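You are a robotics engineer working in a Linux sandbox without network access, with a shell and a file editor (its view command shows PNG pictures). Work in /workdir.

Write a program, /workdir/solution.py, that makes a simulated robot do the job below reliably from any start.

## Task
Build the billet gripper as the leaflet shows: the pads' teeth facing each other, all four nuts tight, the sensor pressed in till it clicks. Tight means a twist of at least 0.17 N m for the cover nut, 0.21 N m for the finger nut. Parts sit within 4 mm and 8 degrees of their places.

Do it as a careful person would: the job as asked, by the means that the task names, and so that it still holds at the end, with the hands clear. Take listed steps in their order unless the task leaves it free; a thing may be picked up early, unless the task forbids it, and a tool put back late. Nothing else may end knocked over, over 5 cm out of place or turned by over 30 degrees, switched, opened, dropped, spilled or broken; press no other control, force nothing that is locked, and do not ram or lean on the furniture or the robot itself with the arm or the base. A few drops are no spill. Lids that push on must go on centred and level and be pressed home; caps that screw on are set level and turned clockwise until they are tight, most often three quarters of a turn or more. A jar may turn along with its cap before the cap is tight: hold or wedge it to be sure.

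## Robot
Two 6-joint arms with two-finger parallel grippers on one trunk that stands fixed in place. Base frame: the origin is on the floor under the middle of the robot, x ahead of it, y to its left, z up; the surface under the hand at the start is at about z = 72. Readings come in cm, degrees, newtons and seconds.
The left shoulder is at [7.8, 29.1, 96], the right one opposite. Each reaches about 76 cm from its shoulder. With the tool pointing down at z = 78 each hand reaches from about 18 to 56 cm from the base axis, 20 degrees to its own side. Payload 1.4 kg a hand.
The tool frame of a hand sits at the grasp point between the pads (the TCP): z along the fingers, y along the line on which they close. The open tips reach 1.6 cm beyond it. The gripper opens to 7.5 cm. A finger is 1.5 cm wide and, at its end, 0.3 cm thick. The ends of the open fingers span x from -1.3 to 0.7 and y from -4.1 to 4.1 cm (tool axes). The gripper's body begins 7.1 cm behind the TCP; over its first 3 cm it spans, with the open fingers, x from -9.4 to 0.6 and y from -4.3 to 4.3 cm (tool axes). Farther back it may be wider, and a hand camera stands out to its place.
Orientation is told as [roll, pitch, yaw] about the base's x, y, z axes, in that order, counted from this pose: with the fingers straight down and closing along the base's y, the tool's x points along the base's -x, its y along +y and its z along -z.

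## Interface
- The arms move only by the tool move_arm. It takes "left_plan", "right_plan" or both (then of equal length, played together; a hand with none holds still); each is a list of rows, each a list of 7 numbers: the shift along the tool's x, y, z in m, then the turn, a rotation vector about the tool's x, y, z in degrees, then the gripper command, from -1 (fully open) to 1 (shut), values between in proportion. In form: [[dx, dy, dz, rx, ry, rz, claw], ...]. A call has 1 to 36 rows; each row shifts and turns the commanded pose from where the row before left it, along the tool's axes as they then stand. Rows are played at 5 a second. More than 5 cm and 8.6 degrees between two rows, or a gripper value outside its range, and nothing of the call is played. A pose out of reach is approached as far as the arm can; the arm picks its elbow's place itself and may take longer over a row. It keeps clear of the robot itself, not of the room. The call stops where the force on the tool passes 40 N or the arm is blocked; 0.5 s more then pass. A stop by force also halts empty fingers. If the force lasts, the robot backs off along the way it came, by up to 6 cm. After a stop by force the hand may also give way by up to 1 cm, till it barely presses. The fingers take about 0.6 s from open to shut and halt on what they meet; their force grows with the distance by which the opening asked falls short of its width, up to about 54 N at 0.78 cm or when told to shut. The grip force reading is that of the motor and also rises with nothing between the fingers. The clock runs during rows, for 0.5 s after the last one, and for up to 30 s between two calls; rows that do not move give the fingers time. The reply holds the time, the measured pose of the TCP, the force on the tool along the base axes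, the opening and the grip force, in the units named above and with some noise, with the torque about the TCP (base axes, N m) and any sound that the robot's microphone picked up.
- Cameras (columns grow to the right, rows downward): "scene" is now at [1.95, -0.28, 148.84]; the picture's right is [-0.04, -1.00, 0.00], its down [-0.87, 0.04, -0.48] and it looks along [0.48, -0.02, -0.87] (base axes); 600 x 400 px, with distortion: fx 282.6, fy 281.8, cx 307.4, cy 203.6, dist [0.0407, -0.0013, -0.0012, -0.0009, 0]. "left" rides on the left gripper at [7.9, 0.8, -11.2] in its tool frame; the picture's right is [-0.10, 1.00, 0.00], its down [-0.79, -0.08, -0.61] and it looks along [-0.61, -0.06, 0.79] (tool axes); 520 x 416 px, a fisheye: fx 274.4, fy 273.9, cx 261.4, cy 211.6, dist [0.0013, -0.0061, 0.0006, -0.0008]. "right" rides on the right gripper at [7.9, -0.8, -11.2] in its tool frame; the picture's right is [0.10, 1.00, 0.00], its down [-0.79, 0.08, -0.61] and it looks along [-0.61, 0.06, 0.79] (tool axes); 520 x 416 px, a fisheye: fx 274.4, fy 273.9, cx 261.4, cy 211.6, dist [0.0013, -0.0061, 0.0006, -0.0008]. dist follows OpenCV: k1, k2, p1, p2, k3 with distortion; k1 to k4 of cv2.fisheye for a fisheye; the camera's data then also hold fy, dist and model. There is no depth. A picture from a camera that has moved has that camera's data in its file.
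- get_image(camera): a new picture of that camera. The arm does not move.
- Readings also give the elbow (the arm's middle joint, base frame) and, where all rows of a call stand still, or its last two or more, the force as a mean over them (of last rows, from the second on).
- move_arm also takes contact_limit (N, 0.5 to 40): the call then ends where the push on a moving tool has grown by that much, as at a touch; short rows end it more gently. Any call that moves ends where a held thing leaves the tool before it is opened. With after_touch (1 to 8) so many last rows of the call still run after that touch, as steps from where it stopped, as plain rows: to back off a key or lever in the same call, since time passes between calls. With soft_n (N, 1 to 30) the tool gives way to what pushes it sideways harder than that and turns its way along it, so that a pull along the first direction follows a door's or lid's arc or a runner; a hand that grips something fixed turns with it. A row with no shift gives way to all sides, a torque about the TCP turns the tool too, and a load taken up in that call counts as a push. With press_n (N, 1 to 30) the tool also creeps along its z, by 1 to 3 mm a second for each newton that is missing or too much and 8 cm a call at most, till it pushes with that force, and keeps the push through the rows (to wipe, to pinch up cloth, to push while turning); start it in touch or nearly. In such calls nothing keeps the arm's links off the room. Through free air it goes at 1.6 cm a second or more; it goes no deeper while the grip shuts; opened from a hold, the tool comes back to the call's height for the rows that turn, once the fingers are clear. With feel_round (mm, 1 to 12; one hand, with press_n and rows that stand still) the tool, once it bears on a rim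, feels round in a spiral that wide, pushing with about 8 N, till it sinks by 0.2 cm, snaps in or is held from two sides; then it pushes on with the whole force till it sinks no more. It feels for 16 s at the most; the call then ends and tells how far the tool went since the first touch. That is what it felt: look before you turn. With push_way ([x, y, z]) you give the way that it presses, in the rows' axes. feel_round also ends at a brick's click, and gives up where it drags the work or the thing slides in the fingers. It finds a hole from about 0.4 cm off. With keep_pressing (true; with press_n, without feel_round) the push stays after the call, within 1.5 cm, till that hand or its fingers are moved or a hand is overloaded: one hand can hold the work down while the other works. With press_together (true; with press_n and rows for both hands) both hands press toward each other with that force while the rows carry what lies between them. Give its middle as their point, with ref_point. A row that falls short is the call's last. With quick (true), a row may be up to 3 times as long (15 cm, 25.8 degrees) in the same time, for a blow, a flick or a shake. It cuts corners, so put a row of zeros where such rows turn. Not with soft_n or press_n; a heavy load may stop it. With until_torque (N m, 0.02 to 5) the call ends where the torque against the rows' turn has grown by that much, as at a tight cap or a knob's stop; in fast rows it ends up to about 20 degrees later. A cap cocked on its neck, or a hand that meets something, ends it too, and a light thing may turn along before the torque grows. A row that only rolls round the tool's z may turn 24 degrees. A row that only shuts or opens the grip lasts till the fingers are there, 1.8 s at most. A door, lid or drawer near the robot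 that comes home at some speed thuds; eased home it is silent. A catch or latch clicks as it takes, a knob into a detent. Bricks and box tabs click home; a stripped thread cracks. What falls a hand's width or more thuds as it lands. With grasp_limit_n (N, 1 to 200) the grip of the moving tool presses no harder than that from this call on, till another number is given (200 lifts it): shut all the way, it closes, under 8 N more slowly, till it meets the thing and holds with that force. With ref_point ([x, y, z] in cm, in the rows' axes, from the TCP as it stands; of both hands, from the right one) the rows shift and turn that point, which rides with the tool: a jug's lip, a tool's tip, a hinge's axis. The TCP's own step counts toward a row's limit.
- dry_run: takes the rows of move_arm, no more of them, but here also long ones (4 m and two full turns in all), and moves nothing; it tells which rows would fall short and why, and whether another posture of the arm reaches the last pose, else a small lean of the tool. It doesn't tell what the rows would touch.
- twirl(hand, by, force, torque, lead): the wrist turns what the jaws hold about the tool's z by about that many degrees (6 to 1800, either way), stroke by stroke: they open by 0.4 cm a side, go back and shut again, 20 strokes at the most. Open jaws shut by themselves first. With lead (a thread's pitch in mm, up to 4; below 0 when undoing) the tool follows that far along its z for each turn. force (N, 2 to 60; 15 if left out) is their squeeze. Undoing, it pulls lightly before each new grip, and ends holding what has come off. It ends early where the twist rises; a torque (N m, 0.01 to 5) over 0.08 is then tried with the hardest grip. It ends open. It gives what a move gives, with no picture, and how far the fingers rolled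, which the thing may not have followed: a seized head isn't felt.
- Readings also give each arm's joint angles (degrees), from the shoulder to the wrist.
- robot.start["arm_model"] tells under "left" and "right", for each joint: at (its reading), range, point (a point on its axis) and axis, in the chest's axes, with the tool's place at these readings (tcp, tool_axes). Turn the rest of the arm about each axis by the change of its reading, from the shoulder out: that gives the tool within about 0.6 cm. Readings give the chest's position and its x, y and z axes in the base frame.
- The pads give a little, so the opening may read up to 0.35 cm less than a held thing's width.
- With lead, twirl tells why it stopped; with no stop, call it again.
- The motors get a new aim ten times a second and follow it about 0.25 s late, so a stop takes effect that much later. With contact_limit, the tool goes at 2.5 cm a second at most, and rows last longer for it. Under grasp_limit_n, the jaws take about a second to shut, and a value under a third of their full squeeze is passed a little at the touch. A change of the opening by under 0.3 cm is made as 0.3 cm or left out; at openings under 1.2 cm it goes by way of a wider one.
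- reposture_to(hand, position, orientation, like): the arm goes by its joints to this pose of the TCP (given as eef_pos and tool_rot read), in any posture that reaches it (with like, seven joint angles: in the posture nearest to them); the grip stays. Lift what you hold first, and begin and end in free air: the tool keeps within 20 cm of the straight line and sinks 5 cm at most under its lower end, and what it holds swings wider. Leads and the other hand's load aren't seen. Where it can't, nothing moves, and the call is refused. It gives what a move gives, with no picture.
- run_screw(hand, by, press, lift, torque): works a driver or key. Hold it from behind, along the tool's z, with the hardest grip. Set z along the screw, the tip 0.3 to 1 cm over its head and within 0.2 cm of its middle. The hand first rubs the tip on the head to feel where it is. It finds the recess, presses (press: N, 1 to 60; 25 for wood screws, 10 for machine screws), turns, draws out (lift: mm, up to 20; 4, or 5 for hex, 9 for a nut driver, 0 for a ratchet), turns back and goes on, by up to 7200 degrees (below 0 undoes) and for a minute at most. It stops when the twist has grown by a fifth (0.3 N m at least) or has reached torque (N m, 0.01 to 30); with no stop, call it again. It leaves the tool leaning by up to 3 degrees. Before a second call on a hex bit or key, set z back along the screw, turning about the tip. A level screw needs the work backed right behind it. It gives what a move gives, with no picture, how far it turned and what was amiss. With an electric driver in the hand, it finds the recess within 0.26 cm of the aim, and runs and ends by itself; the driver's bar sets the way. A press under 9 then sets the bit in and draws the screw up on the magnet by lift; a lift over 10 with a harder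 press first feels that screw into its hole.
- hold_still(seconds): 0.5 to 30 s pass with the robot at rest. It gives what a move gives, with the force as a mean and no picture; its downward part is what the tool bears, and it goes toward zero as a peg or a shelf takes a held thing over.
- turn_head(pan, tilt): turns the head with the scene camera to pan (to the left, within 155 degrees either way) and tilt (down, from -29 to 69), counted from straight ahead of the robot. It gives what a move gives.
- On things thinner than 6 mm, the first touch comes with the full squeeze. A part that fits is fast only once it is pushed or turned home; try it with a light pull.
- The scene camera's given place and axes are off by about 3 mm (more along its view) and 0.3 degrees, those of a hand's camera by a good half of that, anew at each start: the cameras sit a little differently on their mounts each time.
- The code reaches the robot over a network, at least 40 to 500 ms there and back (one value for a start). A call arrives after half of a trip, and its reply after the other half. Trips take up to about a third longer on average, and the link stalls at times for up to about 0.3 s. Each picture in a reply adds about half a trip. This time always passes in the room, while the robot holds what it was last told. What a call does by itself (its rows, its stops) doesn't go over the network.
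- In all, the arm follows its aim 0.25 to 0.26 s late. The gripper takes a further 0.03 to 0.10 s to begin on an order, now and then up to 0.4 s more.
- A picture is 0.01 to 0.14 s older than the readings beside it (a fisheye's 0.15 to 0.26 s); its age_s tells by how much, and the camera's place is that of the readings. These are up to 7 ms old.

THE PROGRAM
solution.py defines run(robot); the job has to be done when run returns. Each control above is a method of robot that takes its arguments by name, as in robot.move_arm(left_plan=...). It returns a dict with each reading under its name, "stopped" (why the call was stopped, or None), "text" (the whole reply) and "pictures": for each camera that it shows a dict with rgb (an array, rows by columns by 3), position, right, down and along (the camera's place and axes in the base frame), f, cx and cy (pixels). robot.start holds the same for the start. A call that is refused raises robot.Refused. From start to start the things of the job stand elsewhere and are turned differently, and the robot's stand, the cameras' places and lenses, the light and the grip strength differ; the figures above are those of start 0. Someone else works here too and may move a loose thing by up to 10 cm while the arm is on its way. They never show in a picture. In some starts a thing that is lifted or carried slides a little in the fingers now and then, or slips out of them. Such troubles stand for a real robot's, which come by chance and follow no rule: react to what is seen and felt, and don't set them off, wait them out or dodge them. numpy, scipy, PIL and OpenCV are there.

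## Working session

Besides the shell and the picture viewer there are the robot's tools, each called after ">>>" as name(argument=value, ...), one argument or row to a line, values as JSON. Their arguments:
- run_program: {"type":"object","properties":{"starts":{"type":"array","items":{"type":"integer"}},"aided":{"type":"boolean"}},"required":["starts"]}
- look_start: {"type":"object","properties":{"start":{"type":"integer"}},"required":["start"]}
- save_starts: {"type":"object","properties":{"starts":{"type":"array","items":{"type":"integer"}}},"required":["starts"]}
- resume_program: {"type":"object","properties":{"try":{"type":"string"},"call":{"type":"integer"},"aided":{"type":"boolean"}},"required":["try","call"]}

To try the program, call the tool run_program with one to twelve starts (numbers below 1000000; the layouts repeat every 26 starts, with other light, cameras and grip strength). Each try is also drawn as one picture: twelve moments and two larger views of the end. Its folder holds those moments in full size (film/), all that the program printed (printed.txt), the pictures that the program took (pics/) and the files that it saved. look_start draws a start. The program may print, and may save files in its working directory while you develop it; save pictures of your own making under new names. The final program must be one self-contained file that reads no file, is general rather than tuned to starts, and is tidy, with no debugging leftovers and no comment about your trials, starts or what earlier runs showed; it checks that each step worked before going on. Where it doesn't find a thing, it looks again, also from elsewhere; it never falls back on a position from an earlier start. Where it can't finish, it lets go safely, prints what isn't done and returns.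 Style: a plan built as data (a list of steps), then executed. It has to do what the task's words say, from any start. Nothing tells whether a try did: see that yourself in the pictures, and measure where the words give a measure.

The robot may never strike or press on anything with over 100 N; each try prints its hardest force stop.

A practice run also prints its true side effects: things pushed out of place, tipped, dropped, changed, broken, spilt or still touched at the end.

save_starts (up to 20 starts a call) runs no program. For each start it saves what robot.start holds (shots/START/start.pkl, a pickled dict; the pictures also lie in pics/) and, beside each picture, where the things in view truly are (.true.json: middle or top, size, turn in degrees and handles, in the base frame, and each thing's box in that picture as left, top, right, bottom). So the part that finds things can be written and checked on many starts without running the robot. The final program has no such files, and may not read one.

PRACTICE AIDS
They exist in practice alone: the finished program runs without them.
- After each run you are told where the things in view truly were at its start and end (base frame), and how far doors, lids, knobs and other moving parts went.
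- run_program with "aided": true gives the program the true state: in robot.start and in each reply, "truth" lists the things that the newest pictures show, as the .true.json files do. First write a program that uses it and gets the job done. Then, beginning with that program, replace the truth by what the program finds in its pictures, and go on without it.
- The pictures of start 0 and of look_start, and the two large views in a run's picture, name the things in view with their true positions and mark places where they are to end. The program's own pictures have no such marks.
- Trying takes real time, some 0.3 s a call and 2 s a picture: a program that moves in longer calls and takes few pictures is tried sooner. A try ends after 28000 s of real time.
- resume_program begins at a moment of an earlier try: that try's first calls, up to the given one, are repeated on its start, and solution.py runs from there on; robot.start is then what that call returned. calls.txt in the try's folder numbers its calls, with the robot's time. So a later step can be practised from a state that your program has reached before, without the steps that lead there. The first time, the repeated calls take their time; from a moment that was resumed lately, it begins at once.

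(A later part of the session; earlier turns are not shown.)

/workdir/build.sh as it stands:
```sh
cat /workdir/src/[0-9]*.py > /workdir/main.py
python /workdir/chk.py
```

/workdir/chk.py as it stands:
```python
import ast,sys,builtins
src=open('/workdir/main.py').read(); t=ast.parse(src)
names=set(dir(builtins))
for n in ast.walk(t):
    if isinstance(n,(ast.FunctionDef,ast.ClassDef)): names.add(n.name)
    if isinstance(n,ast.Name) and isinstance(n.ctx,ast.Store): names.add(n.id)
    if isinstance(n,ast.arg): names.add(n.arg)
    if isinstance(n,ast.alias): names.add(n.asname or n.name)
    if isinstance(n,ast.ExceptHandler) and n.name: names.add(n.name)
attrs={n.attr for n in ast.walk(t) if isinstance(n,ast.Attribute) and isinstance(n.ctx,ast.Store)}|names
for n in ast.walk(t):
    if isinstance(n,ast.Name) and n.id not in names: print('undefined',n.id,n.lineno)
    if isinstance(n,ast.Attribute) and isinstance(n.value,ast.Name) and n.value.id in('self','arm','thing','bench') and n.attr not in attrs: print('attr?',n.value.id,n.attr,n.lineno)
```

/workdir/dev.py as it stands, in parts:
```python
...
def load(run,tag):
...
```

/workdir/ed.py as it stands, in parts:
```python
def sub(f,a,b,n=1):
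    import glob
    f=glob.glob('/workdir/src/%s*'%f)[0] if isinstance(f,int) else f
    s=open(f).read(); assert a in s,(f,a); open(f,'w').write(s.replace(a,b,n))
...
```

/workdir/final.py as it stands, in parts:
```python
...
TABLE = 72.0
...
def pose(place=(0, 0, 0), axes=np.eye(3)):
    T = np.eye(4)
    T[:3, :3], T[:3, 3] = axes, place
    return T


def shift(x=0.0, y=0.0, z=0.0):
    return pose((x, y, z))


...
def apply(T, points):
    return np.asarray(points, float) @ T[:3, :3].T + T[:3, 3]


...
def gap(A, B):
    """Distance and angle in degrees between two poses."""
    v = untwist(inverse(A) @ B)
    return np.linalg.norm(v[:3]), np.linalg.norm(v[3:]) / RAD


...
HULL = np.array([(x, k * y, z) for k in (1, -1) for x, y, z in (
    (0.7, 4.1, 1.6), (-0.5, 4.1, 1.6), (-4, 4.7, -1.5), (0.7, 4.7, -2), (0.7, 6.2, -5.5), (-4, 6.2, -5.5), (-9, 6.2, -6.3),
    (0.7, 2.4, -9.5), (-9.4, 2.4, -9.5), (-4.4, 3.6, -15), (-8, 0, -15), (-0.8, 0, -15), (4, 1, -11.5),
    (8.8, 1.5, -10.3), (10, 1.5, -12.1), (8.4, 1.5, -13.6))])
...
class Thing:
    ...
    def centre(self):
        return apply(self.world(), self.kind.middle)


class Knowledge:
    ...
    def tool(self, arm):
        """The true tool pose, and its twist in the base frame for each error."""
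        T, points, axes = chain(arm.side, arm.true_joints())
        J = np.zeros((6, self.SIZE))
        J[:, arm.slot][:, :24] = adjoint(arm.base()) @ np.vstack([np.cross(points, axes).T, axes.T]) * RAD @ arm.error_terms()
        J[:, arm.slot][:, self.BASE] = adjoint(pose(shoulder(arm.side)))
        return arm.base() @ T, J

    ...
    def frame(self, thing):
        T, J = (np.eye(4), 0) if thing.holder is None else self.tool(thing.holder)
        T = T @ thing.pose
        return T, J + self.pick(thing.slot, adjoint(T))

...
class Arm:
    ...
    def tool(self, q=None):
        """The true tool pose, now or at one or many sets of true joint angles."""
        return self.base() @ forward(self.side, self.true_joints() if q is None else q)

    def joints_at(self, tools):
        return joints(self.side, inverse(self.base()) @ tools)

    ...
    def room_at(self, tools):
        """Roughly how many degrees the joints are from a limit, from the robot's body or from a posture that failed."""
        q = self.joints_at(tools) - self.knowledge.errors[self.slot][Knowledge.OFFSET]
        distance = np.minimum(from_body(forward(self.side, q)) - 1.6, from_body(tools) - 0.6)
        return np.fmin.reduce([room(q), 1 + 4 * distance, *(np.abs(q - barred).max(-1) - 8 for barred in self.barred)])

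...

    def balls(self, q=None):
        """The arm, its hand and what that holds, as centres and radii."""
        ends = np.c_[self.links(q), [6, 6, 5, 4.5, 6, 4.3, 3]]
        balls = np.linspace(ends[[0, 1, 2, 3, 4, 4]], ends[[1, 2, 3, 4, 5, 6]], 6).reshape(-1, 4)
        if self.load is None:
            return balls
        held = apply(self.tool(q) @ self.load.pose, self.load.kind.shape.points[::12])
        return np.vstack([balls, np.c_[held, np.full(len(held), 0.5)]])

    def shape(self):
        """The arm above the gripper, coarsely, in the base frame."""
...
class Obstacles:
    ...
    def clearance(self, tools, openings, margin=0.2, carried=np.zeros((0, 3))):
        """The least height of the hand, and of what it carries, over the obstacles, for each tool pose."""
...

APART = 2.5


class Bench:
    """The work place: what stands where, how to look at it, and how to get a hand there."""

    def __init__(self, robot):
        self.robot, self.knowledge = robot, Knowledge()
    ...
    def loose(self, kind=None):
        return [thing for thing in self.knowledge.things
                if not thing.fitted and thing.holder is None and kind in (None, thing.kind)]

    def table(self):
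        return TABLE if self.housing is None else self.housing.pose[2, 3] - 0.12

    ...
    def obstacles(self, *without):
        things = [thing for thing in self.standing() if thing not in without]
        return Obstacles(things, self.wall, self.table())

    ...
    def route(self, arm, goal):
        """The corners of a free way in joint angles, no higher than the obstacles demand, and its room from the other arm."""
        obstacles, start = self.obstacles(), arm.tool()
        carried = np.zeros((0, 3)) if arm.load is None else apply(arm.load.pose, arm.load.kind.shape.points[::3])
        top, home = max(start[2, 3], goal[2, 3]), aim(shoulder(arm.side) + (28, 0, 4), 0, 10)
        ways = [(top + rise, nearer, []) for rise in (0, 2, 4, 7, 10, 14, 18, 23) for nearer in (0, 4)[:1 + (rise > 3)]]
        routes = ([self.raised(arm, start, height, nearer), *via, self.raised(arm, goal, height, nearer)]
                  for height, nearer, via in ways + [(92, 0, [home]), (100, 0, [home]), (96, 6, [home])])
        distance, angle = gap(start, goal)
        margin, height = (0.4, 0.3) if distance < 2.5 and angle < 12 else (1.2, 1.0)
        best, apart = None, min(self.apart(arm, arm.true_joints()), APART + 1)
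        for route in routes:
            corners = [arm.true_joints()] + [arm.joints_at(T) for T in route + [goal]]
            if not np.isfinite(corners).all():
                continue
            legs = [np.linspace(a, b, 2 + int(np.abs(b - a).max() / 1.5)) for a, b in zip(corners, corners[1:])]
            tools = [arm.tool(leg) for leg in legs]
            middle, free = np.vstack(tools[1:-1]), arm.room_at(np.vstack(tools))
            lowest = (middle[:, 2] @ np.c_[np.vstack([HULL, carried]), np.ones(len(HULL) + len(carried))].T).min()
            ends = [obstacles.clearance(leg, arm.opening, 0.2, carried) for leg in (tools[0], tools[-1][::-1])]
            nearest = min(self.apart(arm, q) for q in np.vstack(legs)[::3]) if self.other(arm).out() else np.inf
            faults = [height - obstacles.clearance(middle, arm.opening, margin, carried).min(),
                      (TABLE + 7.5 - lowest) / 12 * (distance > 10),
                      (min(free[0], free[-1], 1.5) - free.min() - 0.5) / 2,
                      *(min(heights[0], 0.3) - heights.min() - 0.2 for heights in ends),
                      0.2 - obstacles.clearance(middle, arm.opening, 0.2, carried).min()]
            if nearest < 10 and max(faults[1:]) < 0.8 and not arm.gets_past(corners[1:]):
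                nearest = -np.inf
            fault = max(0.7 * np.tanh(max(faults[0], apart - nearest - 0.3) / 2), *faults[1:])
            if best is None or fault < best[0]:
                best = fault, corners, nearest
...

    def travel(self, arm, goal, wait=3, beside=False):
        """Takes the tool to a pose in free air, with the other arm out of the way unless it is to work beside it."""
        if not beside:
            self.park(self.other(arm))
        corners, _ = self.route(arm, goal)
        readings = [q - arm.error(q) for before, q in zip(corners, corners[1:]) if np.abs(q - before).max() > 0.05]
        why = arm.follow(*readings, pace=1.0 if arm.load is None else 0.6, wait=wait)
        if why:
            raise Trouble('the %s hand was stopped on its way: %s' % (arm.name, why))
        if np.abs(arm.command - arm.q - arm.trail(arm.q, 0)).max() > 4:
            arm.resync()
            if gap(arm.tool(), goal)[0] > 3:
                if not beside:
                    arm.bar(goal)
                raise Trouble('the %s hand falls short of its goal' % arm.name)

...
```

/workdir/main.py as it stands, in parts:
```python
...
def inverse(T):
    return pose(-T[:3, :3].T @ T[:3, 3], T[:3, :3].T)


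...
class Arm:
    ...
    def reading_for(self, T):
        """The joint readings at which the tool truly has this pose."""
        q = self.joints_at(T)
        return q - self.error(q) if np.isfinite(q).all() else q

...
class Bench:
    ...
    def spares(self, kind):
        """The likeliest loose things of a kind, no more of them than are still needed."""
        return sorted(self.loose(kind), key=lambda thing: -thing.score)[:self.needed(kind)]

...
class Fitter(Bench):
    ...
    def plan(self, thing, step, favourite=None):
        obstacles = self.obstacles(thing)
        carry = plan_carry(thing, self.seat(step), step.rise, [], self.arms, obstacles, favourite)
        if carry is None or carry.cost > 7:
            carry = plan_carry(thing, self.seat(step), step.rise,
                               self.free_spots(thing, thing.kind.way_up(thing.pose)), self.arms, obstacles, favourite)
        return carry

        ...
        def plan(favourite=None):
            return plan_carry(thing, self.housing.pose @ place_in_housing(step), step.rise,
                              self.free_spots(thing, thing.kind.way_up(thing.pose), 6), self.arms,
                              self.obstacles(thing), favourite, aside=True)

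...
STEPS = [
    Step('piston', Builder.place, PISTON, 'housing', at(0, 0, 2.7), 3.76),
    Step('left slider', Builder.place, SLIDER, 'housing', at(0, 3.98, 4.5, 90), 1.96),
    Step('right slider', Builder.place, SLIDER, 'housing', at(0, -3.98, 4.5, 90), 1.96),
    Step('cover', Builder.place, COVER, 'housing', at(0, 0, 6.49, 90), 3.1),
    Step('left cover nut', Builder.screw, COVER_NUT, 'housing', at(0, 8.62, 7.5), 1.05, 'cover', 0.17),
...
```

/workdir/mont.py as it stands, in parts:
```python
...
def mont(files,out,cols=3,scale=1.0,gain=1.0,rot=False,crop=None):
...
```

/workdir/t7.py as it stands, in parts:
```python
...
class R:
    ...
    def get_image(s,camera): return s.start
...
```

```bash
cd /workdir; grep -n "reposture" runs/058_start33/calls.txt | tr '\n' ';' | cut -c1-1500; echo; ls runs/058_start33/pics/*.png | sed 's/.*pics\///' | tr '\n' ' ' | cut -c1-2500; cat mont.py
```

```text
2:2 1.3 s reposture_to;4:4 2.6 s reposture_to;6:6 7.0 s reposture_to;8:8 11.0 s reposture_to;27:27 57.4 s reposture_to;41:41 89.2 s reposture_to;104:104 144.0 s reposture_to;126:126 156.0 s reposture_to;137:137 176.1 s reposture_to;138:138 176.9 s reposture_to;139:139 177.7 s reposture_to;141:141 179.5 s reposture_to;143:143 185.2 s reposture_to;181:181 244.2 s reposture_to;187:187 255.4 s reposture_to;191:191 267.2 s reposture_to;196:196 290.5 s reposture_to;201:201 314.6 s reposture_to;206:206 337.3 s reposture_to;211:211 361.2 s reposture_to;216:216 385.9 s reposture_to;221:221 410.6 s reposture_to;226:226 436.6 s reposture_to;231:231 461.5 s reposture_to;236:236 486.8 s reposture_to;241:241 510.6 s reposture_to;245:245 531.5 s reposture_to;246:246 532.3 s reposture_to;248:248 537.4 s reposture_to;253:253 561.1 s reposture_to;258:258 586.2 s reposture_to;263:263 611.5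 s reposture_to;268:268 638.0 s reposture_to;273:273 664.0 s reposture_to;278:278 689.2 s reposture_to;283:283 714.0 s reposture_to;288:288 739.4 s reposture_to;293:293 764.0 s reposture_to;300:300 796.1 s reposture_to;304:304 807.0 s reposture_to;310:310 827.2 s reposture_to;314:314 843.3 s reposture_to;320:320 870.9 s reposture_to;324:324 885.7 s reposture_to;328:328 901.1 s reposture_to;336:336 936.9 s reposture_to;355:355 978.2 s reposture_to;358:358 982.3 s reposture_to;360:360 985.1 s reposture_to;362:362 990.4 s reposture_to;367:367 1012.5 s reposture_to;372:372 1034.3 s reposture_to;377:377 1056.2 s re

000_left.png 000_right.png 000_scene.png 001_left.png 003_right.png 010_scene.png 012_scene.png 015_left.png 017_left.png 020_left.png 022_left.png 025_left.png 027_left.png 030_left.png 036_right.png 038_right.png 041_right.png 043_right.png 046_right.png 048_right.png 054_left.png 056_left.png 057_left.png 062_left.png 065_left.png 102_left.png 103_right.png 106_left.png 107_right.png 123_left.png 146_left.png 148_left.png 149_left.png 154_left.png 164_scene.png 167_right.png 169_right.png 172_right.png 179_right.png 182_right.png 192_right.png 193_left.png 196_right.png 198_left.png 209_right.png 214_left.png 218_scene.png 220_left.png 224_scene.png 226_left.png 230_scene.png 232_left.png 236_scene.png 238_left.png 242_scene.png 244_left.png 248_scene.png 250_left.png 254_scene.png 256_left.png 260_scene.png 262_left.png 266_scene.png 268_left.png 272_scene.png 274_left.png 277_scene.png 279_left.png 284_scene.png 286_left.png 289_scene.png 291_left.png 294_scene.png 296_left.png 299_scene.png 301_left.png 304_scene.png 306_left.png 309_scene.png 311_left.png 314_scene.png 316_left.png 319_scene.png 321_left.png 324_scene.png 326_left.png 329_scene.png 331_left.png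 333_left.png 337_right.png 342_left.png 344_left.png 348_right.png 352_left.png 355_left.png 359_right.png 363_left.png 368_right.png 370_right.png 372_right.png 375_scene.png 377_left.png 379_left.png 381_left.png 388_left.png 390_left.png 402_scene.png 404_left.png 407_scene.png 409_left.png 412_scene.png 414_left.png 417_scene.png 419_left.png 422_scene.png 424_left.png 426_left.png 430_right.png 434_left.png 436_left.png 441_right.png 445_left.png 447_left.png 451_right.png 456_left.png 460_right.png 462_right.png 466_left.png 470_right.png 472_right.png 475_right.png 479_left.png 483_right.png 487_left.png 491_right.png 493_right.png 497_left.png 502_right.png 506_left.png 508_left.png 511_scene.png 513_left.png 516_scene.png 518_left.png 521_scene.png 523_left.png 526_scene.png 528_left.png 531_scene.png 533_left.png 536_scene.png 538_left.png 541_scene.png 543_left.png 548_scene.png 550_left.png 553_scene.png 555_left.png 558_scene.png 560_left.png 563_scene.png 565_left.png 568_scene.png 570_left.png 573_scene.png 575_left.png 578_scene.png 580_left.png 583_scene.png 585_left.png 588_scene.png 590_left.png 593_scene.png 595_left.png 598_scene.png 600_left.png 603_scene.png 605_left.png 610_scene.png 612_left.png 615_scene.png 617_left.png 620_scene.png 622_left.png 625_scene.png 627_l
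import cv2, numpy as np, sys, glob
def mont(files,out,cols=3,scale=1.0,gain=1.0,rot=False,crop=None):
    ims=[]
    for f in files:
        im=cv2.imread(f) if isinstance(f,str) else f
        if crop: im=im[crop[1]:crop[3],crop[0]:crop[2]]
        if rot: im=im[::-1,::-1].copy()
        im=cv2.resize(im,None,fx=scale,fy=scale,interpolation=cv2.INTER_CUBIC if scale>1 else cv2.INTER_AREA)
        if gain!=1: im=np.clip(255*(im/255.*gain)**0.8,0,255).astype(np.uint8)
        if isinstance(f,str): cv2.putText(im,f.split('/')[-1][:-4],(4,14),0,0.5,(0,255,255),1)
        ims.append(im)
    h=max(i.shape[0] for i in ims); w=max(i.shape[1] for i in ims)
    ims=[cv2.copyMakeBorder(i,0,h-i.shape[0],0,w-i.shape[1],0) for i in ims]
    while len(ims)%cols: ims.append(np.zeros_like(ims[0]))
    cv2.imwrite(out,np.vstack([np.hstack(ims[i:i+cols]) for i in range(0,len(ims),cols)]))
```

```bash
cd /workdir; python -c "
from mont import *
d='runs/058_start33/pics/'
mont([d+n+'.png' for n in ['146_left','148_left','149_left','154_left','164_scene','218_scene','220_left','226_left','232_left']],'v.png',3,0.8,1.3)
"; sed -n '128,145p;183,200p' runs/058_start33/calls.txt | tr '\n' ';'
```

```text
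128 159.8 s get_image;129 165.9 s move_arm;130 166.3 s get_image;131 166.8 s get_image;132 168.0 s move_arm;133 169.7 s move_arm;134 171.7 s move_arm;135 172.1 s get_image;136 175.3 s move_arm;137 176.1 s reposture_to;138 176.9 s reposture_to;139 177.7 s reposture_to;140 178.7 s move_arm;141 179.5 s reposture_to;142 184.4 s move_arm;143 185.2 s reposture_to;144 185.6 s get_image;145 200.1 s move_arm;183 248.2 s move_arm;184 248.6 s get_image;185 249.3 s dry_run;186 254.6 s move_arm;187 255.4 s reposture_to;188 259.2 s move_arm;189 259.6 s get_image;190 266.4 s move_arm;191 267.2 s reposture_to;192 267.6 s get_image;193 281.0 s move_arm;194 281.4 s get_image;195 289.7 s move_arm;196 290.5 s reposture_to;197 290.9 s get_image;198 304.9 s move_arm;199 305.3 s get_image;200 313.8 s move_arm;
```

View /workdir/v.png

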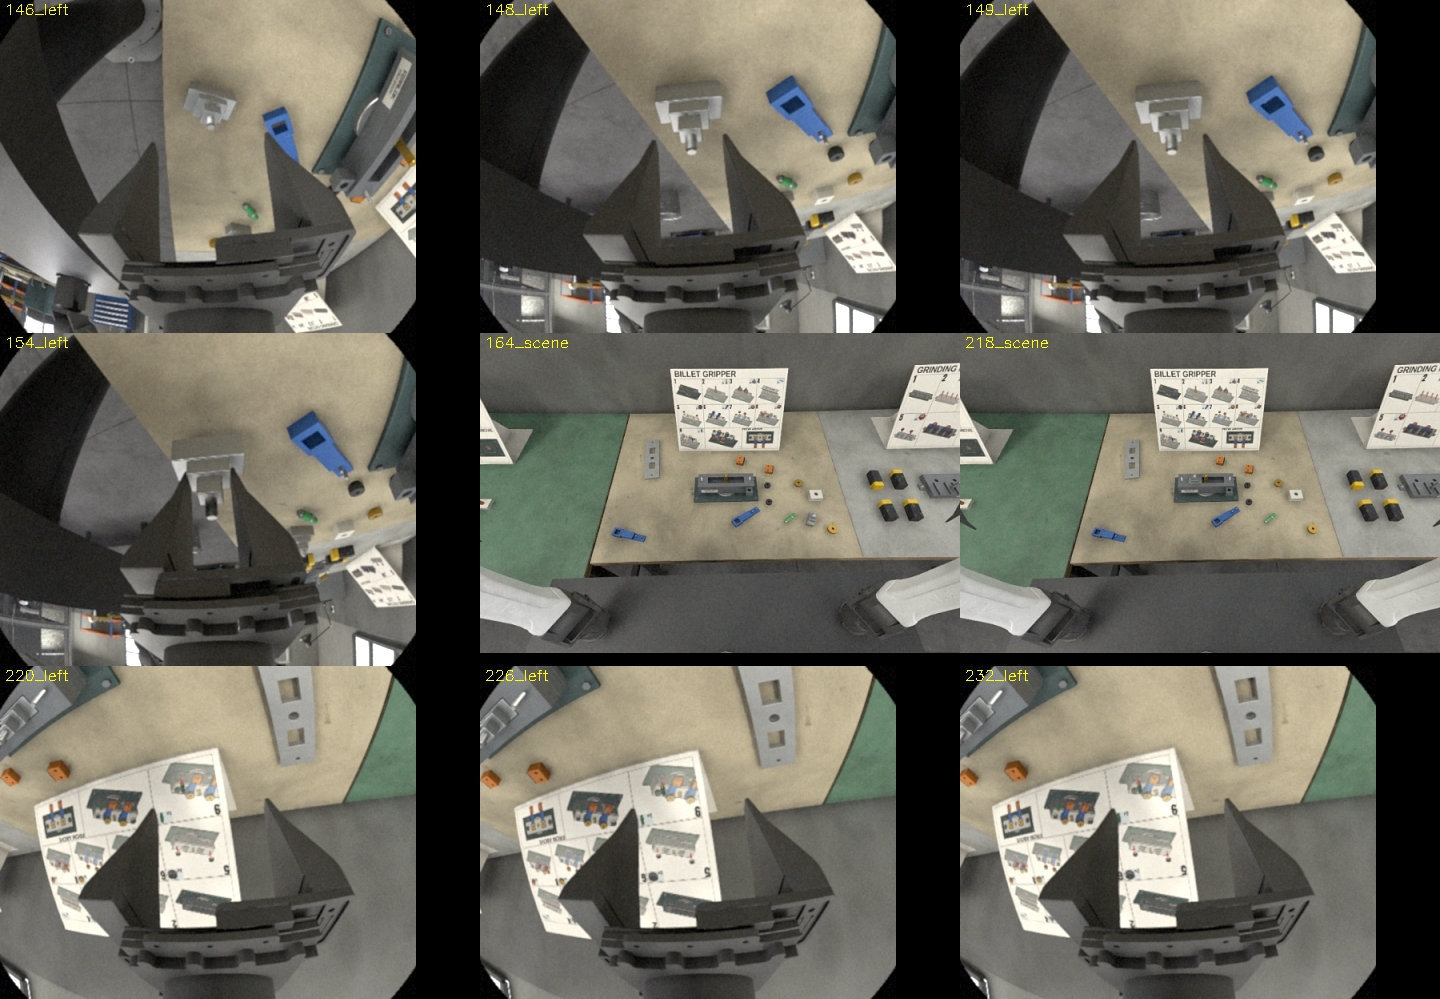

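```bash
cd /workdir; grep -H "left the tool" runs/*/log.txt runs/*/printed.txt | grep -v "^[^ ]*:   #" | cut -c1-140 | sed 's/the held thing.*//' | head -40; cat a9.py
cat > solution.py <<'E'
def run(robot):
    print(robot.start['text'][:700])
    r=robot.turn_head(pan=0,tilt=69)
    r=robot.get_image(camera='scene'); print([ (t['name'],t['centre']) for t in r.get('truth',[]) if 'slider' in t['name']])
E
```

```text
runs/037_start1/log.txt:Trouble: the left hand was stopped: stopped in row 6 (left hand): 
runs/037_start2/log.txt:Trouble: the right hand was stopped on its way: stopped in row 3 (right hand): 
runs/037_start3/log.txt:Trouble: the right hand was stopped on its way: stopped in row 6 (right hand): 
runs/041_start2/log.txt:Trouble: the right hand was stopped: stopped in row 5 (right hand): 
runs/041_start2/log.txt:Trouble: the left hand was stopped: stopped in row 5 (left hand): 
runs/041_start3/log.txt:Trouble: the left hand was stopped on its way: stopped in row 19 (left hand): 
runs/041_start8/log.txt:Trouble: the left hand was stopped: stopped in row 5 (left hand): 
runs/045_start3/log.txt:Trouble: the left hand was stopped: stopped in row 7 (left hand): 
runs/045_start3/log.txt:Trouble: the left hand was stopped: stopped in row 6 (left hand): 
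runs/045_start3/log.txt:Trouble: the left hand was stopped: stopped in row 6 (left hand): 
runs/045_start8/log.txt:Trouble: the left hand was stopped: stopped in row 6 (left hand): 
runs/045_start8/log.txt:Trouble: the left hand was stopped on its way: stopped in row 5 (left hand): 
runs/046_start13/log.txt:Trouble: the left hand was stopped on its way: stopped in row 5 (left hand): 
runs/046_start13/log.txt:Trouble: the left hand was stopped: stopped in row 11 (left hand): 
runs/046_start15/log.txt:Trouble: the left hand was stopped: stopped in row 6 (left hand): 
runs/046_start17/log.txt:Trouble: the left hand was stopped: stopped in row 7 (left hand): 
runs/046_start20/log.txt:Trouble: the right hand was stopped: stopped in row 6 (right hand): 
runs/046_start20/log.txt:Trouble: the left hand was stopped: stopped in row 7 (left hand): 
runs/056_start15/log.txt:Trouble: the left hand was stopped: stopped in row 6 (left hand): 
runs/056_start29/log.txt:Trouble: the left hand was stopped on its way: stopped in row 4 (left hand): 
runs/029_start0/printed.txt:main.Trouble: the right hand was stopped: stopped in row 17 (right hand): 
runs/037_start1/printed.txt:Trouble: the left hand was stopped: stopped in row 6 (left hand): 
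runs/037_start2/printed.txt:Trouble: the right hand was stopped on its way: stopped in row 3 (right hand): 
runs/037_start3/printed.txt:Trouble: the right hand was stopped on its way: stopped in row 6 (right hand): 
runs/041_start2/printed.txt:Trouble: the right hand was stopped: stopped in row 5 (right hand): 
runs/041_start2/printed.txt:Trouble: the left hand was stopped: stopped in row 5 (left hand): 
runs/041_start3/printed.txt:Trouble: the left hand was stopped on its way: stopped in row 19 (left hand): 
runs/041_start8/printed.txt:Trouble: the left hand was stopped: stopped in row 5 (left hand): 
runs/045_start3/printed.txt:Trouble: the left hand was stopped: stopped in row 7 (left hand): 
runs/045_start3/printed.txt:Trouble: the left hand was stopped: stopped in row 6 (left hand): 
runs/045_start3/printed.txt:Trouble: the left hand was stopped: stopped in row 6 (left hand): 
runs/045_start8/printed.txt:Trouble: the left hand was stopped: stopped in row 6 (left hand): 
runs/045_start8/printed.txt:Trouble: the left hand was stopped on its way: stopped in row 5 (left hand): 
runs/046_start13/printed.txt:Trouble: the left hand was stopped on its way: stopped in row 5 (left hand): 
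runs/046_start13/printed.txt:Trouble: the left hand was stopped: stopped in row 11 (left hand): 
runs/046_start15/printed.txt:Trouble: the left hand was stopped: stopped in row 6 (left hand): 
runs/046_start17/printed.txt:Trouble: the left hand was stopped: stopped in row 7 (left hand): 
runs/046_start20/printed.txt:Trouble: the right hand was stopped: stopped in row 6 (right hand): 
runs/046_start20/printed.txt:Trouble: the left hand was stopped: stopped in row 7 (left hand): 
runs/056_start15/printed.txt:Trouble: the left hand was stopped: stopped in row 6 (left hand): 
import sys
from dev import *
for p in plays(sys.argv[1]):
    if int(sys.argv[2])<=p['c']<=int(sys.argv[3]):
        T=forward(SIDES[p['arm']],p['q1']);C=forward(SIDES[p['arm']],p['c1'])
        print(p['c'],p['arm'],p['n'],p['k'],'tcp',T[:3,3],'cmd',C[:3,3],'hd %.0f'%heading(T,1),'open',p['opening'],'F',p['force'],p['torque'],p['load'])
```

>>> resume_program(
  try="058_start33",
  call=136,
  aided=true,
)

```text
start 33: the program ran to its end; ended at 177 s after 2 calls; force stops 0; side effects: bg slider0 is still touched; picture: runs/059_start33/film.png
truly, at the start (base frame, cm): wedge piston middle [58.7, 17.6, 75.4], turned 70.0 degrees; cover plate middle [66.2, 28.8, 72.5], turned 7.0 degrees; jaw slider middle [28.7, -2.4, 74.8], turned -13.0 degrees; gripper finger middle [32.7, 32.0, 72.8], turned -15.0 degrees; toothed pad middle [64.1, -7.2, 72.8], turned -105.0 degrees; jaw slider middle [37.2, -30.6, 74.8], turned 157.0 degrees; gripper finger middle [39.1, -8.0, 72.8], turned 33.0 degrees; toothed pad middle [59.5, -18.4, 72.8], turned -101.0 degrees; cover nut middle [44.5, -16.7, 72.7], turned 113.0 degrees; finger nut middle [33.4, -37.0, 72.7], turned 146.0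 degrees; cover nut middle [51.8, -16.9, 72.7], turned -15.0 degrees; finger nut middle [52.5, -28.8, 72.7], turned -169.0 degrees; jaw sensor middle [37.9, -23.3, 72.8], turned -143.0 degrees
truly, at the end (base frame, cm): wedge piston middle [50.9, -1.0, 78.2], turned 54.0 degrees; cover plate middle [66.2, 28.8, 72.5], turned 7.0 degrees; jaw slider middle [11.4, -7.4, 15.2], turned 88.0 degrees; gripper finger middle [32.7, 32.0, 72.8], turned -15.0 degrees; toothed pad middle [64.1, -7.2, 72.8], turned -105.0 degrees; jaw slider middle [37.2, -30.6, 74.8], turned 157.0 degrees; gripper finger middle [39.1, -8.0, 72.8], turned 33.0 degrees; toothed pad middle [59.5, -18.4, 72.8], turned -101.0 degrees; cover nut middle [44.5, -16.7, 72.7], turned 113.0 degrees; finger nut middle [33.4, -37.0, 72.7], turned 146.0 degrees; cover nut middle [51.8, -16.9, 72.7], turned -15.0 degrees; finger nut middle [52.5, -28.8, 72.7], turned -169.0 degrees; jaw sensor middle [37.9, -23.3, 72.8], turned -143.0 degrees; short billet middle [39.8, -57.5, 73.6], turned -87.0 degrees; short billet middle [39.8, -66.0, 73.6], turned -94.0 degrees; short billet middle [52.8, -57.5, 73.6], turned 88.0 degrees
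time: 175.3
left_eef_pos: [34.08, -2.5, 89.76]
left_tool_rot: [0.9, -23.6, -81.7]
left_force: [2.0, -1.1, 0.8]
left_torque: [0.0, 0.0, -0.01]
left_opening: 0.0
left_gripper_force: 41.3
left_joint angles: [47.5, 26.0, 0.0, 91.6, 42.1, 77.7, -31.9]
left_elbow: [15.2, 20.02, 119.7]
right_eef_pos: [22.39, -52.85, 99.14]
right_tool_rot: [-0.9, 2.6, -56.7]
right_force: [-0.2, 0.4, -0.3]
right_torque: [-0.02, 0.01, 0.0]
right_opening: 7.49
right_gripper_force: 0.0
right_joint angles: [-54.2, 14.1, 0.0, 86.7, 81.9, 90.8, 2.4]
right_elbow: [10.91, -36.81, 121.61]
left joints allow a turn about the tool's z of: [80.0, -150.0]
chest position: [-0.01, 0.01, 96.0]
chest axes: [[1.0, 0.0, 0.0], [0.0, 1.0,
[('jaw slider', [11.4, -7.4, 15.2]), ('jaw slider', [37.2, -30.6, 74.8])]
```

```bash
cd /workdir; cp final.py solution.py; cat ed.py; cat t27.py | head -30; cat > e1.py <<'E'
from ed import *
sub(6,'''        carried = np.zeros((0, 3)) if arm.load is None else apply(arm.load.pose, arm.load.kind.shape.points[::3])
''','''        carried = arm.carried()
''')
sub(6,'''            lowest = (middle[:, 2] @ np.c_[np.vstack([HULL, carried]), np.ones(len(HULL) + len(carried))].T).min()
''','')
sub(6,'(TABLE + 7.5 - lowest) / 12','(TABLE + 7.5 - arm.lowest(middle).min()) / 12')
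sub(6,'''            legs = [np.linspace(a, b, 2 + int(np.abs(b - a).max() / 1.5)) for a, b in zip(corners, corners[1:])]
''','''            legs = legs_through(corners)
''')
sub(6,'''APART = 2.5

''','''APART = 2.5


def legs_through(corners):
    return [np.linspace(a, b, 2 + int(np.abs(b - a).max() / 1.5)) for a, b in zip(corners, corners[1:])]

''')
sub(6,'''    def travel(self, arm, goal, wait=3, beside=False):''','''    def lowered(self, arm, corners):
        """The same way as low as is safe, so that a load that slips has not far to fall.
        It stays above the loose things round it, since someone may have moved them."""
        tools = arm.tool(np.vstack(legs_through(corners)))
        tops = [apply(thing.pose, thing.kind.shape.corners())[:, 2].max() for thing in self.loose()
                if np.linalg.norm(tools[:, :2, 3] - thing.centre()[:2], axis=1).min() < 18]
        spare = np.minimum(self.obstacles().clearance(tools, arm.opening, 2.4, arm.carried()) - 1.2,
                           arm.lowest(tools) - max([self.table() + 2.2] + tops) - 1.1)
        drops = [(arm.room_at(shift(z=-drop) @ tools) > 1.5) & (drop <= spare) for drop in np.arange(0.5, 25, 0.5)]
        heights = tools[:, 2, 3] - 0.5 * np.cumprod(drops, 0).sum(0)
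        heights[[0, -1]] = tools[[0, -1], 2, 3]
        marks = np.array([apply(T, [(0, 0, 0), (0, 8, 0), (-8, 0, -6)])[:, :2] for T in tools])
        along = np.r_[0, np.cumsum(np.linalg.norm(np.diff(marks, axis=0), axis=2).max(1))]
        tools[:, 2, 3] = np.minimum(tools[:, 2, 3], (heights - 1.5 * np.abs(along[:, None] - along)).max(1))
        kept = [0]
        for k in range(1, len(tools) - 1):
            if max(np.divide(gap(tools[kept[-1]], tools[k + 1]), (2.5, 4.5))) > 1 and gap(tools[kept[-1]], tools[k])[0] > 0.3:
                kept.append(k)
        return [*arm.joints_at(tools[kept]), corners[-1]]

    def travel(self, arm, goal, wait=3, beside=False):''')
sub(6,'''        corners, _ = self.route(arm, goal)
        readings''','''        corners, _ = self.route(arm, goal)
        if arm.load and not beside:
            corners = self.lowered(arm, corners)
        readings''')
sub(4,'''    def balls(self, q=None):''','''    def carried(self):
        """Points on what the hand holds, in the tool's frame."""
        return np.zeros((0, 3)) if self.load is None else apply(self.load.pose, self.load.kind.shape.points[::3])

    def lowest(self, tools):
        """The height of the lowest point of the hand and its load, for each tool pose."""
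        return (tools[:, 2, :3] @ np.vstack([HULL, self.carried()]).T).min(1) + tools[:, 2, 3]

    def balls(self, q=None):''')
E
python e1.py && sh build.sh; ls runs/056_start29/state*
```

```text
def sub(f,a,b,n=1):
    import glob
    f=glob.glob('/workdir/src/%s*'%f)[0] if isinstance(f,int) else f
    s=open(f).read(); assert a in s,(f,a); open(f,'w').write(s.replace(a,b,n))
def between(f,a,z,b):
    import glob
    f=glob.glob('/workdir/src/%s*'%f)[0] if isinstance(f,int) else f
    s=open(f).read(); i=s.index(a); j=s.index(z,i+1) if z else len(s); open(f,'w').write(s[:i]+b+s[j:])
from t7 import *
np.set_printoptions(precision=1,suppress=True,linewidth=200)
def explore(i,kind,xy,f,show=3):
    b=world(i); K=b.knowledge
    for a in b.arms: K.errors[a.slot][:6]+=f*K.LINKED[0,:6]; K.errors[a.slot][30:33]+=f*K.LINKED[0,6:]
    t=min(b.loose(kind),key=lambda t:np.linalg.norm(t.centre()[:2]-xy)); ob=Obstacles([b.housing]+b.loose(BLOCK),b.wall,b.table()); out=[]
    for a in b.arms:
      for g in grasps(kind):
        for spin in (range(0,360,5) if kind.spins==ROUND and kind is not SENSOR else kind.spins if kind is not SENSOR else (0,)):
            T=t.pose@turn('z',spin)@g.tool; q=a.joints_at(T)
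            w=apply(inverse(a.base())@T,-TOOL)-shoulder(a.side); 
            if not level(T): continue
            r=min(a.room_at(T),a.room_at(shift(z=2.5)@T)); cl=[ob.clearance(T[None],g.span+s,m)[0] for s,m in ((.9,.2),(.45,0))]
            # shortfall in reach
            short=0
            if r<-80:
                u=(shoulder(a.side)-T[:3,3])*[1,1,0]; u/=np.linalg.norm(u)
                short=next((d for d in np.arange(.25,4,.25) if a.room_at(pose(u*d)@T)>2),9); r=2
            out.append((short+max(0,2-r)/4+max(0,.05-cl[0]),a.name[0],g.grip[:2],g.grip.skew,'tilt %.0f hd %.0f'%(tilt_of(T),np.arctan2(-T[1,0],-T[0,0])/RAD),'short',short,'room %.1f body %.1f'%(room(q),from_body(T)),'clear',np.array(cl),q.round()))
    print(i,kind.name,f)
    for o in sorted(out,key=lambda o:o[0])[:show]: print('   %.2f'%o[0],*o[1:])
if __name__=='__main__':
  for c in ((25,PAD,(18,-34),0),(25,PAD,(18,-34),1.7),(25,COVER_NUT,(17,-23),1.7),(25,COVER,(67,-6),-1.7),(24,COVER_NUT,(61,0),-1.7),(18,COVER_NUT,(70,-12),-1.7),(15,FINGER_NUT,(58,8),-1.7),(6,SENSOR,(76,-16),0)): explore(*c)
runs/056_start29/state_0.pkl
runs/056_start29/state_1.pkl
runs/056_start29/state_10.pkl
runs/056_start29/state_11.pkl
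runs/056_start29/state_12.pkl
runs/056_start29/state_13.pkl
runs/056_start29/state_2.pkl
runs/056_start29/state_3.pkl
runs/056_start29/state_4.pkl
runs/056_start29/state_5.pkl
runs/056_start29/state_6.pkl
runs/056_start29/state_7.pkl
runs/056_start29/state_8.pkl
runs/056_start29/state_9.pkl
runs/056_start29/state_t1122.pkl
```

```bash
cd /workdir; cat > t28.py <<'E'
from dev import *
np.set_printoptions(precision=1,suppress=True,linewidth=250)
main.trace=lambda *a:None
for run,ks in (('056_start29',(1,3,4,6,10)),('056_start25',(1,3,8))):
  for k in ks:
    b=load(run,str(k)); step=STEPS[k]
    for a in b.arms: a.q=a.command=a.reading_for(a.rest)
    t=b.spares(step.kind)[0]; c=b.plan(t,step); a=c.arm
    a.q=a.command=a.reading_for(shift(z=2.5)@c.source.tool); a.opening=c.grasp.grip.width
    t.holder=a; t.pose=inverse(c.grasp.held); a.load=t
    goal=shift(z=step.rise+1.4 if c.final else 3)@c.target.tool
    corners,_=b.route(a,goal); t0=time.time(); low=b.lowered(a,corners); t0=time.time()-t0
    T=a.tool(np.array(low)); H=a.tool(np.array(corners))
    print(run,step.name,c.final,'t %.1f'%t0,'from',T[0,:3,3],'to',T[-1,:3,3],'route',a.lowest(H)-72); print('   low',a.lowest(T)-72); print('   clr',b.obstacles().clearance(T,a.opening,1.2,a.carried()))
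E
python t28.py
```

```text
056_start29 left slider True t 0.1 from [ 70.1 -17.   78.1] to [55.1  7.9 83.6] route [ 2.4 11.9 11.9  7.9]
   low [ 2.4  3.4  3.3  3.3  4.3  4.3  6.3  6.2  4.2  4.2  4.2  4.7  5.5  7.7  7.8  8.6 10.8 10.8 10.8 10.9  9.5  7.9]
   clr [ 2.5  3.4  3.4  3.4  4.4  1.3  3.3  3.3  1.3  1.3  1.9  2.4  2.4  4.1  3.   2.1  4.3  1.3  1.3  1.3 -0.1 -1.7]
056_start29 cover True t 0.1 from [57.8 32.5 76.1] to [55.9  4.5 84.8] route [ 2.4 13.  13.1 11.1]
   low [ 2.4  3.6  3.6  3.7  5.9  8.1  8.2  8.2  8.2 10.2 10.2 11.7 11.7 11.7 11.7 11.7 11.6 11.6 11.6 11.6 11.6 11.1]
   clr [2.5 3.6 3.6 3.7 4.5 6.7 1.6 1.6 1.6 3.6 3.6 3.1 2.7 1.5 1.5 1.5 1.4 1.4 1.4 1.5 2.4 1.9]
056_start29 left cover nut True t 0.1 from [38.   1.9 76.4] to [55.6 12.7 84. ] route [ 2.4 10.  10.  10. ]
   low [ 2.4  3.6  3.7  3.3  3.3  4.9  6.3  7.4  8.8 10.3 10.2 10.1 10.1 10. ]
   clr [2.5 3.7 3.8 3.3 3.  3.8 3.8 3.6 2.5 2.7 2.6 1.2 1.4 1.4]
056_start29 left finger True t 0.1 from [39.9 25.3 76.2] to [55.5  8.  85.4] route [ 2.4 11.6 11.6 11.6]
   low [ 2.4  3.3  3.6  3.7  3.4  3.4  4.6  5.7  6.8  9.  10.4 10.3 10.6 11.5 11.8 11.6]
   clr [2.5 3.4 3.6 3.8 3.4 3.5 4.7 5.1 6.2 8.3 2.9 1.4 1.7 1.3 1.6 1.4]
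056_start29 left pad False t 0.1 from [ 55.  -13.3  76.2] to [35.  -0.3 76.7] route [2.3 9.8 9.8 2.8]
   low [2.3 3.3 3.9 5.3 6.4 7.9 8.9 8.9 8.9 8.9 8.9 8.9 7.5 7.4 7.4 7.5 8.9 9.4 9.4 9.4 9.4 9.4 9.4 8.9 7.6 6.2 4.8 3.4 3.4 3.4 3.4 3.3 3.3 3.3 2.8]
   clr [2.5 3.5 4.1 3.6 4.2 5.  4.5 4.2 4.8 3.5 3.2 3.2 1.8 1.7 4.1 3.9 4.6 5.2 5.5 6.4 6.1 5.5 5.1 5.3 5.2 4.9 3.5 3.7 3.6 3.6 3.6 3.5 3.5 3.5 3. ]
056_start25 left slider True t 0.1 from [ 34.6 -32.1  78.2] to [51.9 -5.7 83.7] route [ 2.3 11.8 11.8  7.8]
   low [ 2.3  4.3  6.4  7.   6.9  6.7  7.   6.6  6.8  6.8  6.8  7.6  8.   8.7  9.9 10.8 10.9 11.   9.1  7.8]
   clr [ 2.5  4.5  6.5  7.1  5.6  5.4  5.7  5.4  5.5  6.3  6.2  7.1  6.1  2.3  3.5  4.4  1.5  1.6 -0.3 -1.6]
056_start25 cover False t 0.1 from [69.3  2.2 76.1] to [40.5 11.4 76.6] route [2.3 9.8 9.8 2.8]
   low [ 2.3  4.3  6.3  7.6  9.4 11.  11.6 11.2 11.7 11.6 11.5  9.8  8.2  7.1  5.3  3.5  3.3  3.4  2.8]
   clr [2.5 4.5 5.9 7.2 3.1 4.6 1.7 1.9 1.7 1.6 3.2 3.5 6.9 5.7 3.9 2.2 1.9 2.1 3. ]
056_start25 left finger nut True t 0.1 from [ 42.9 -27.4  76.2] to [51.9 -5.7 85.3] route [ 2.3 11.4 11.4 11.4]
   low [ 2.3  3.1  3.3  3.8  5.   6.1  7.1  8.6  9.6 10.6 11.  10.8 11.6 11.4]
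   clr [2.5 3.4 3.6 4.  4.7 2.7 3.8 4.7 3.5 3.5 2.8 1.5 1.7 1.4]
```

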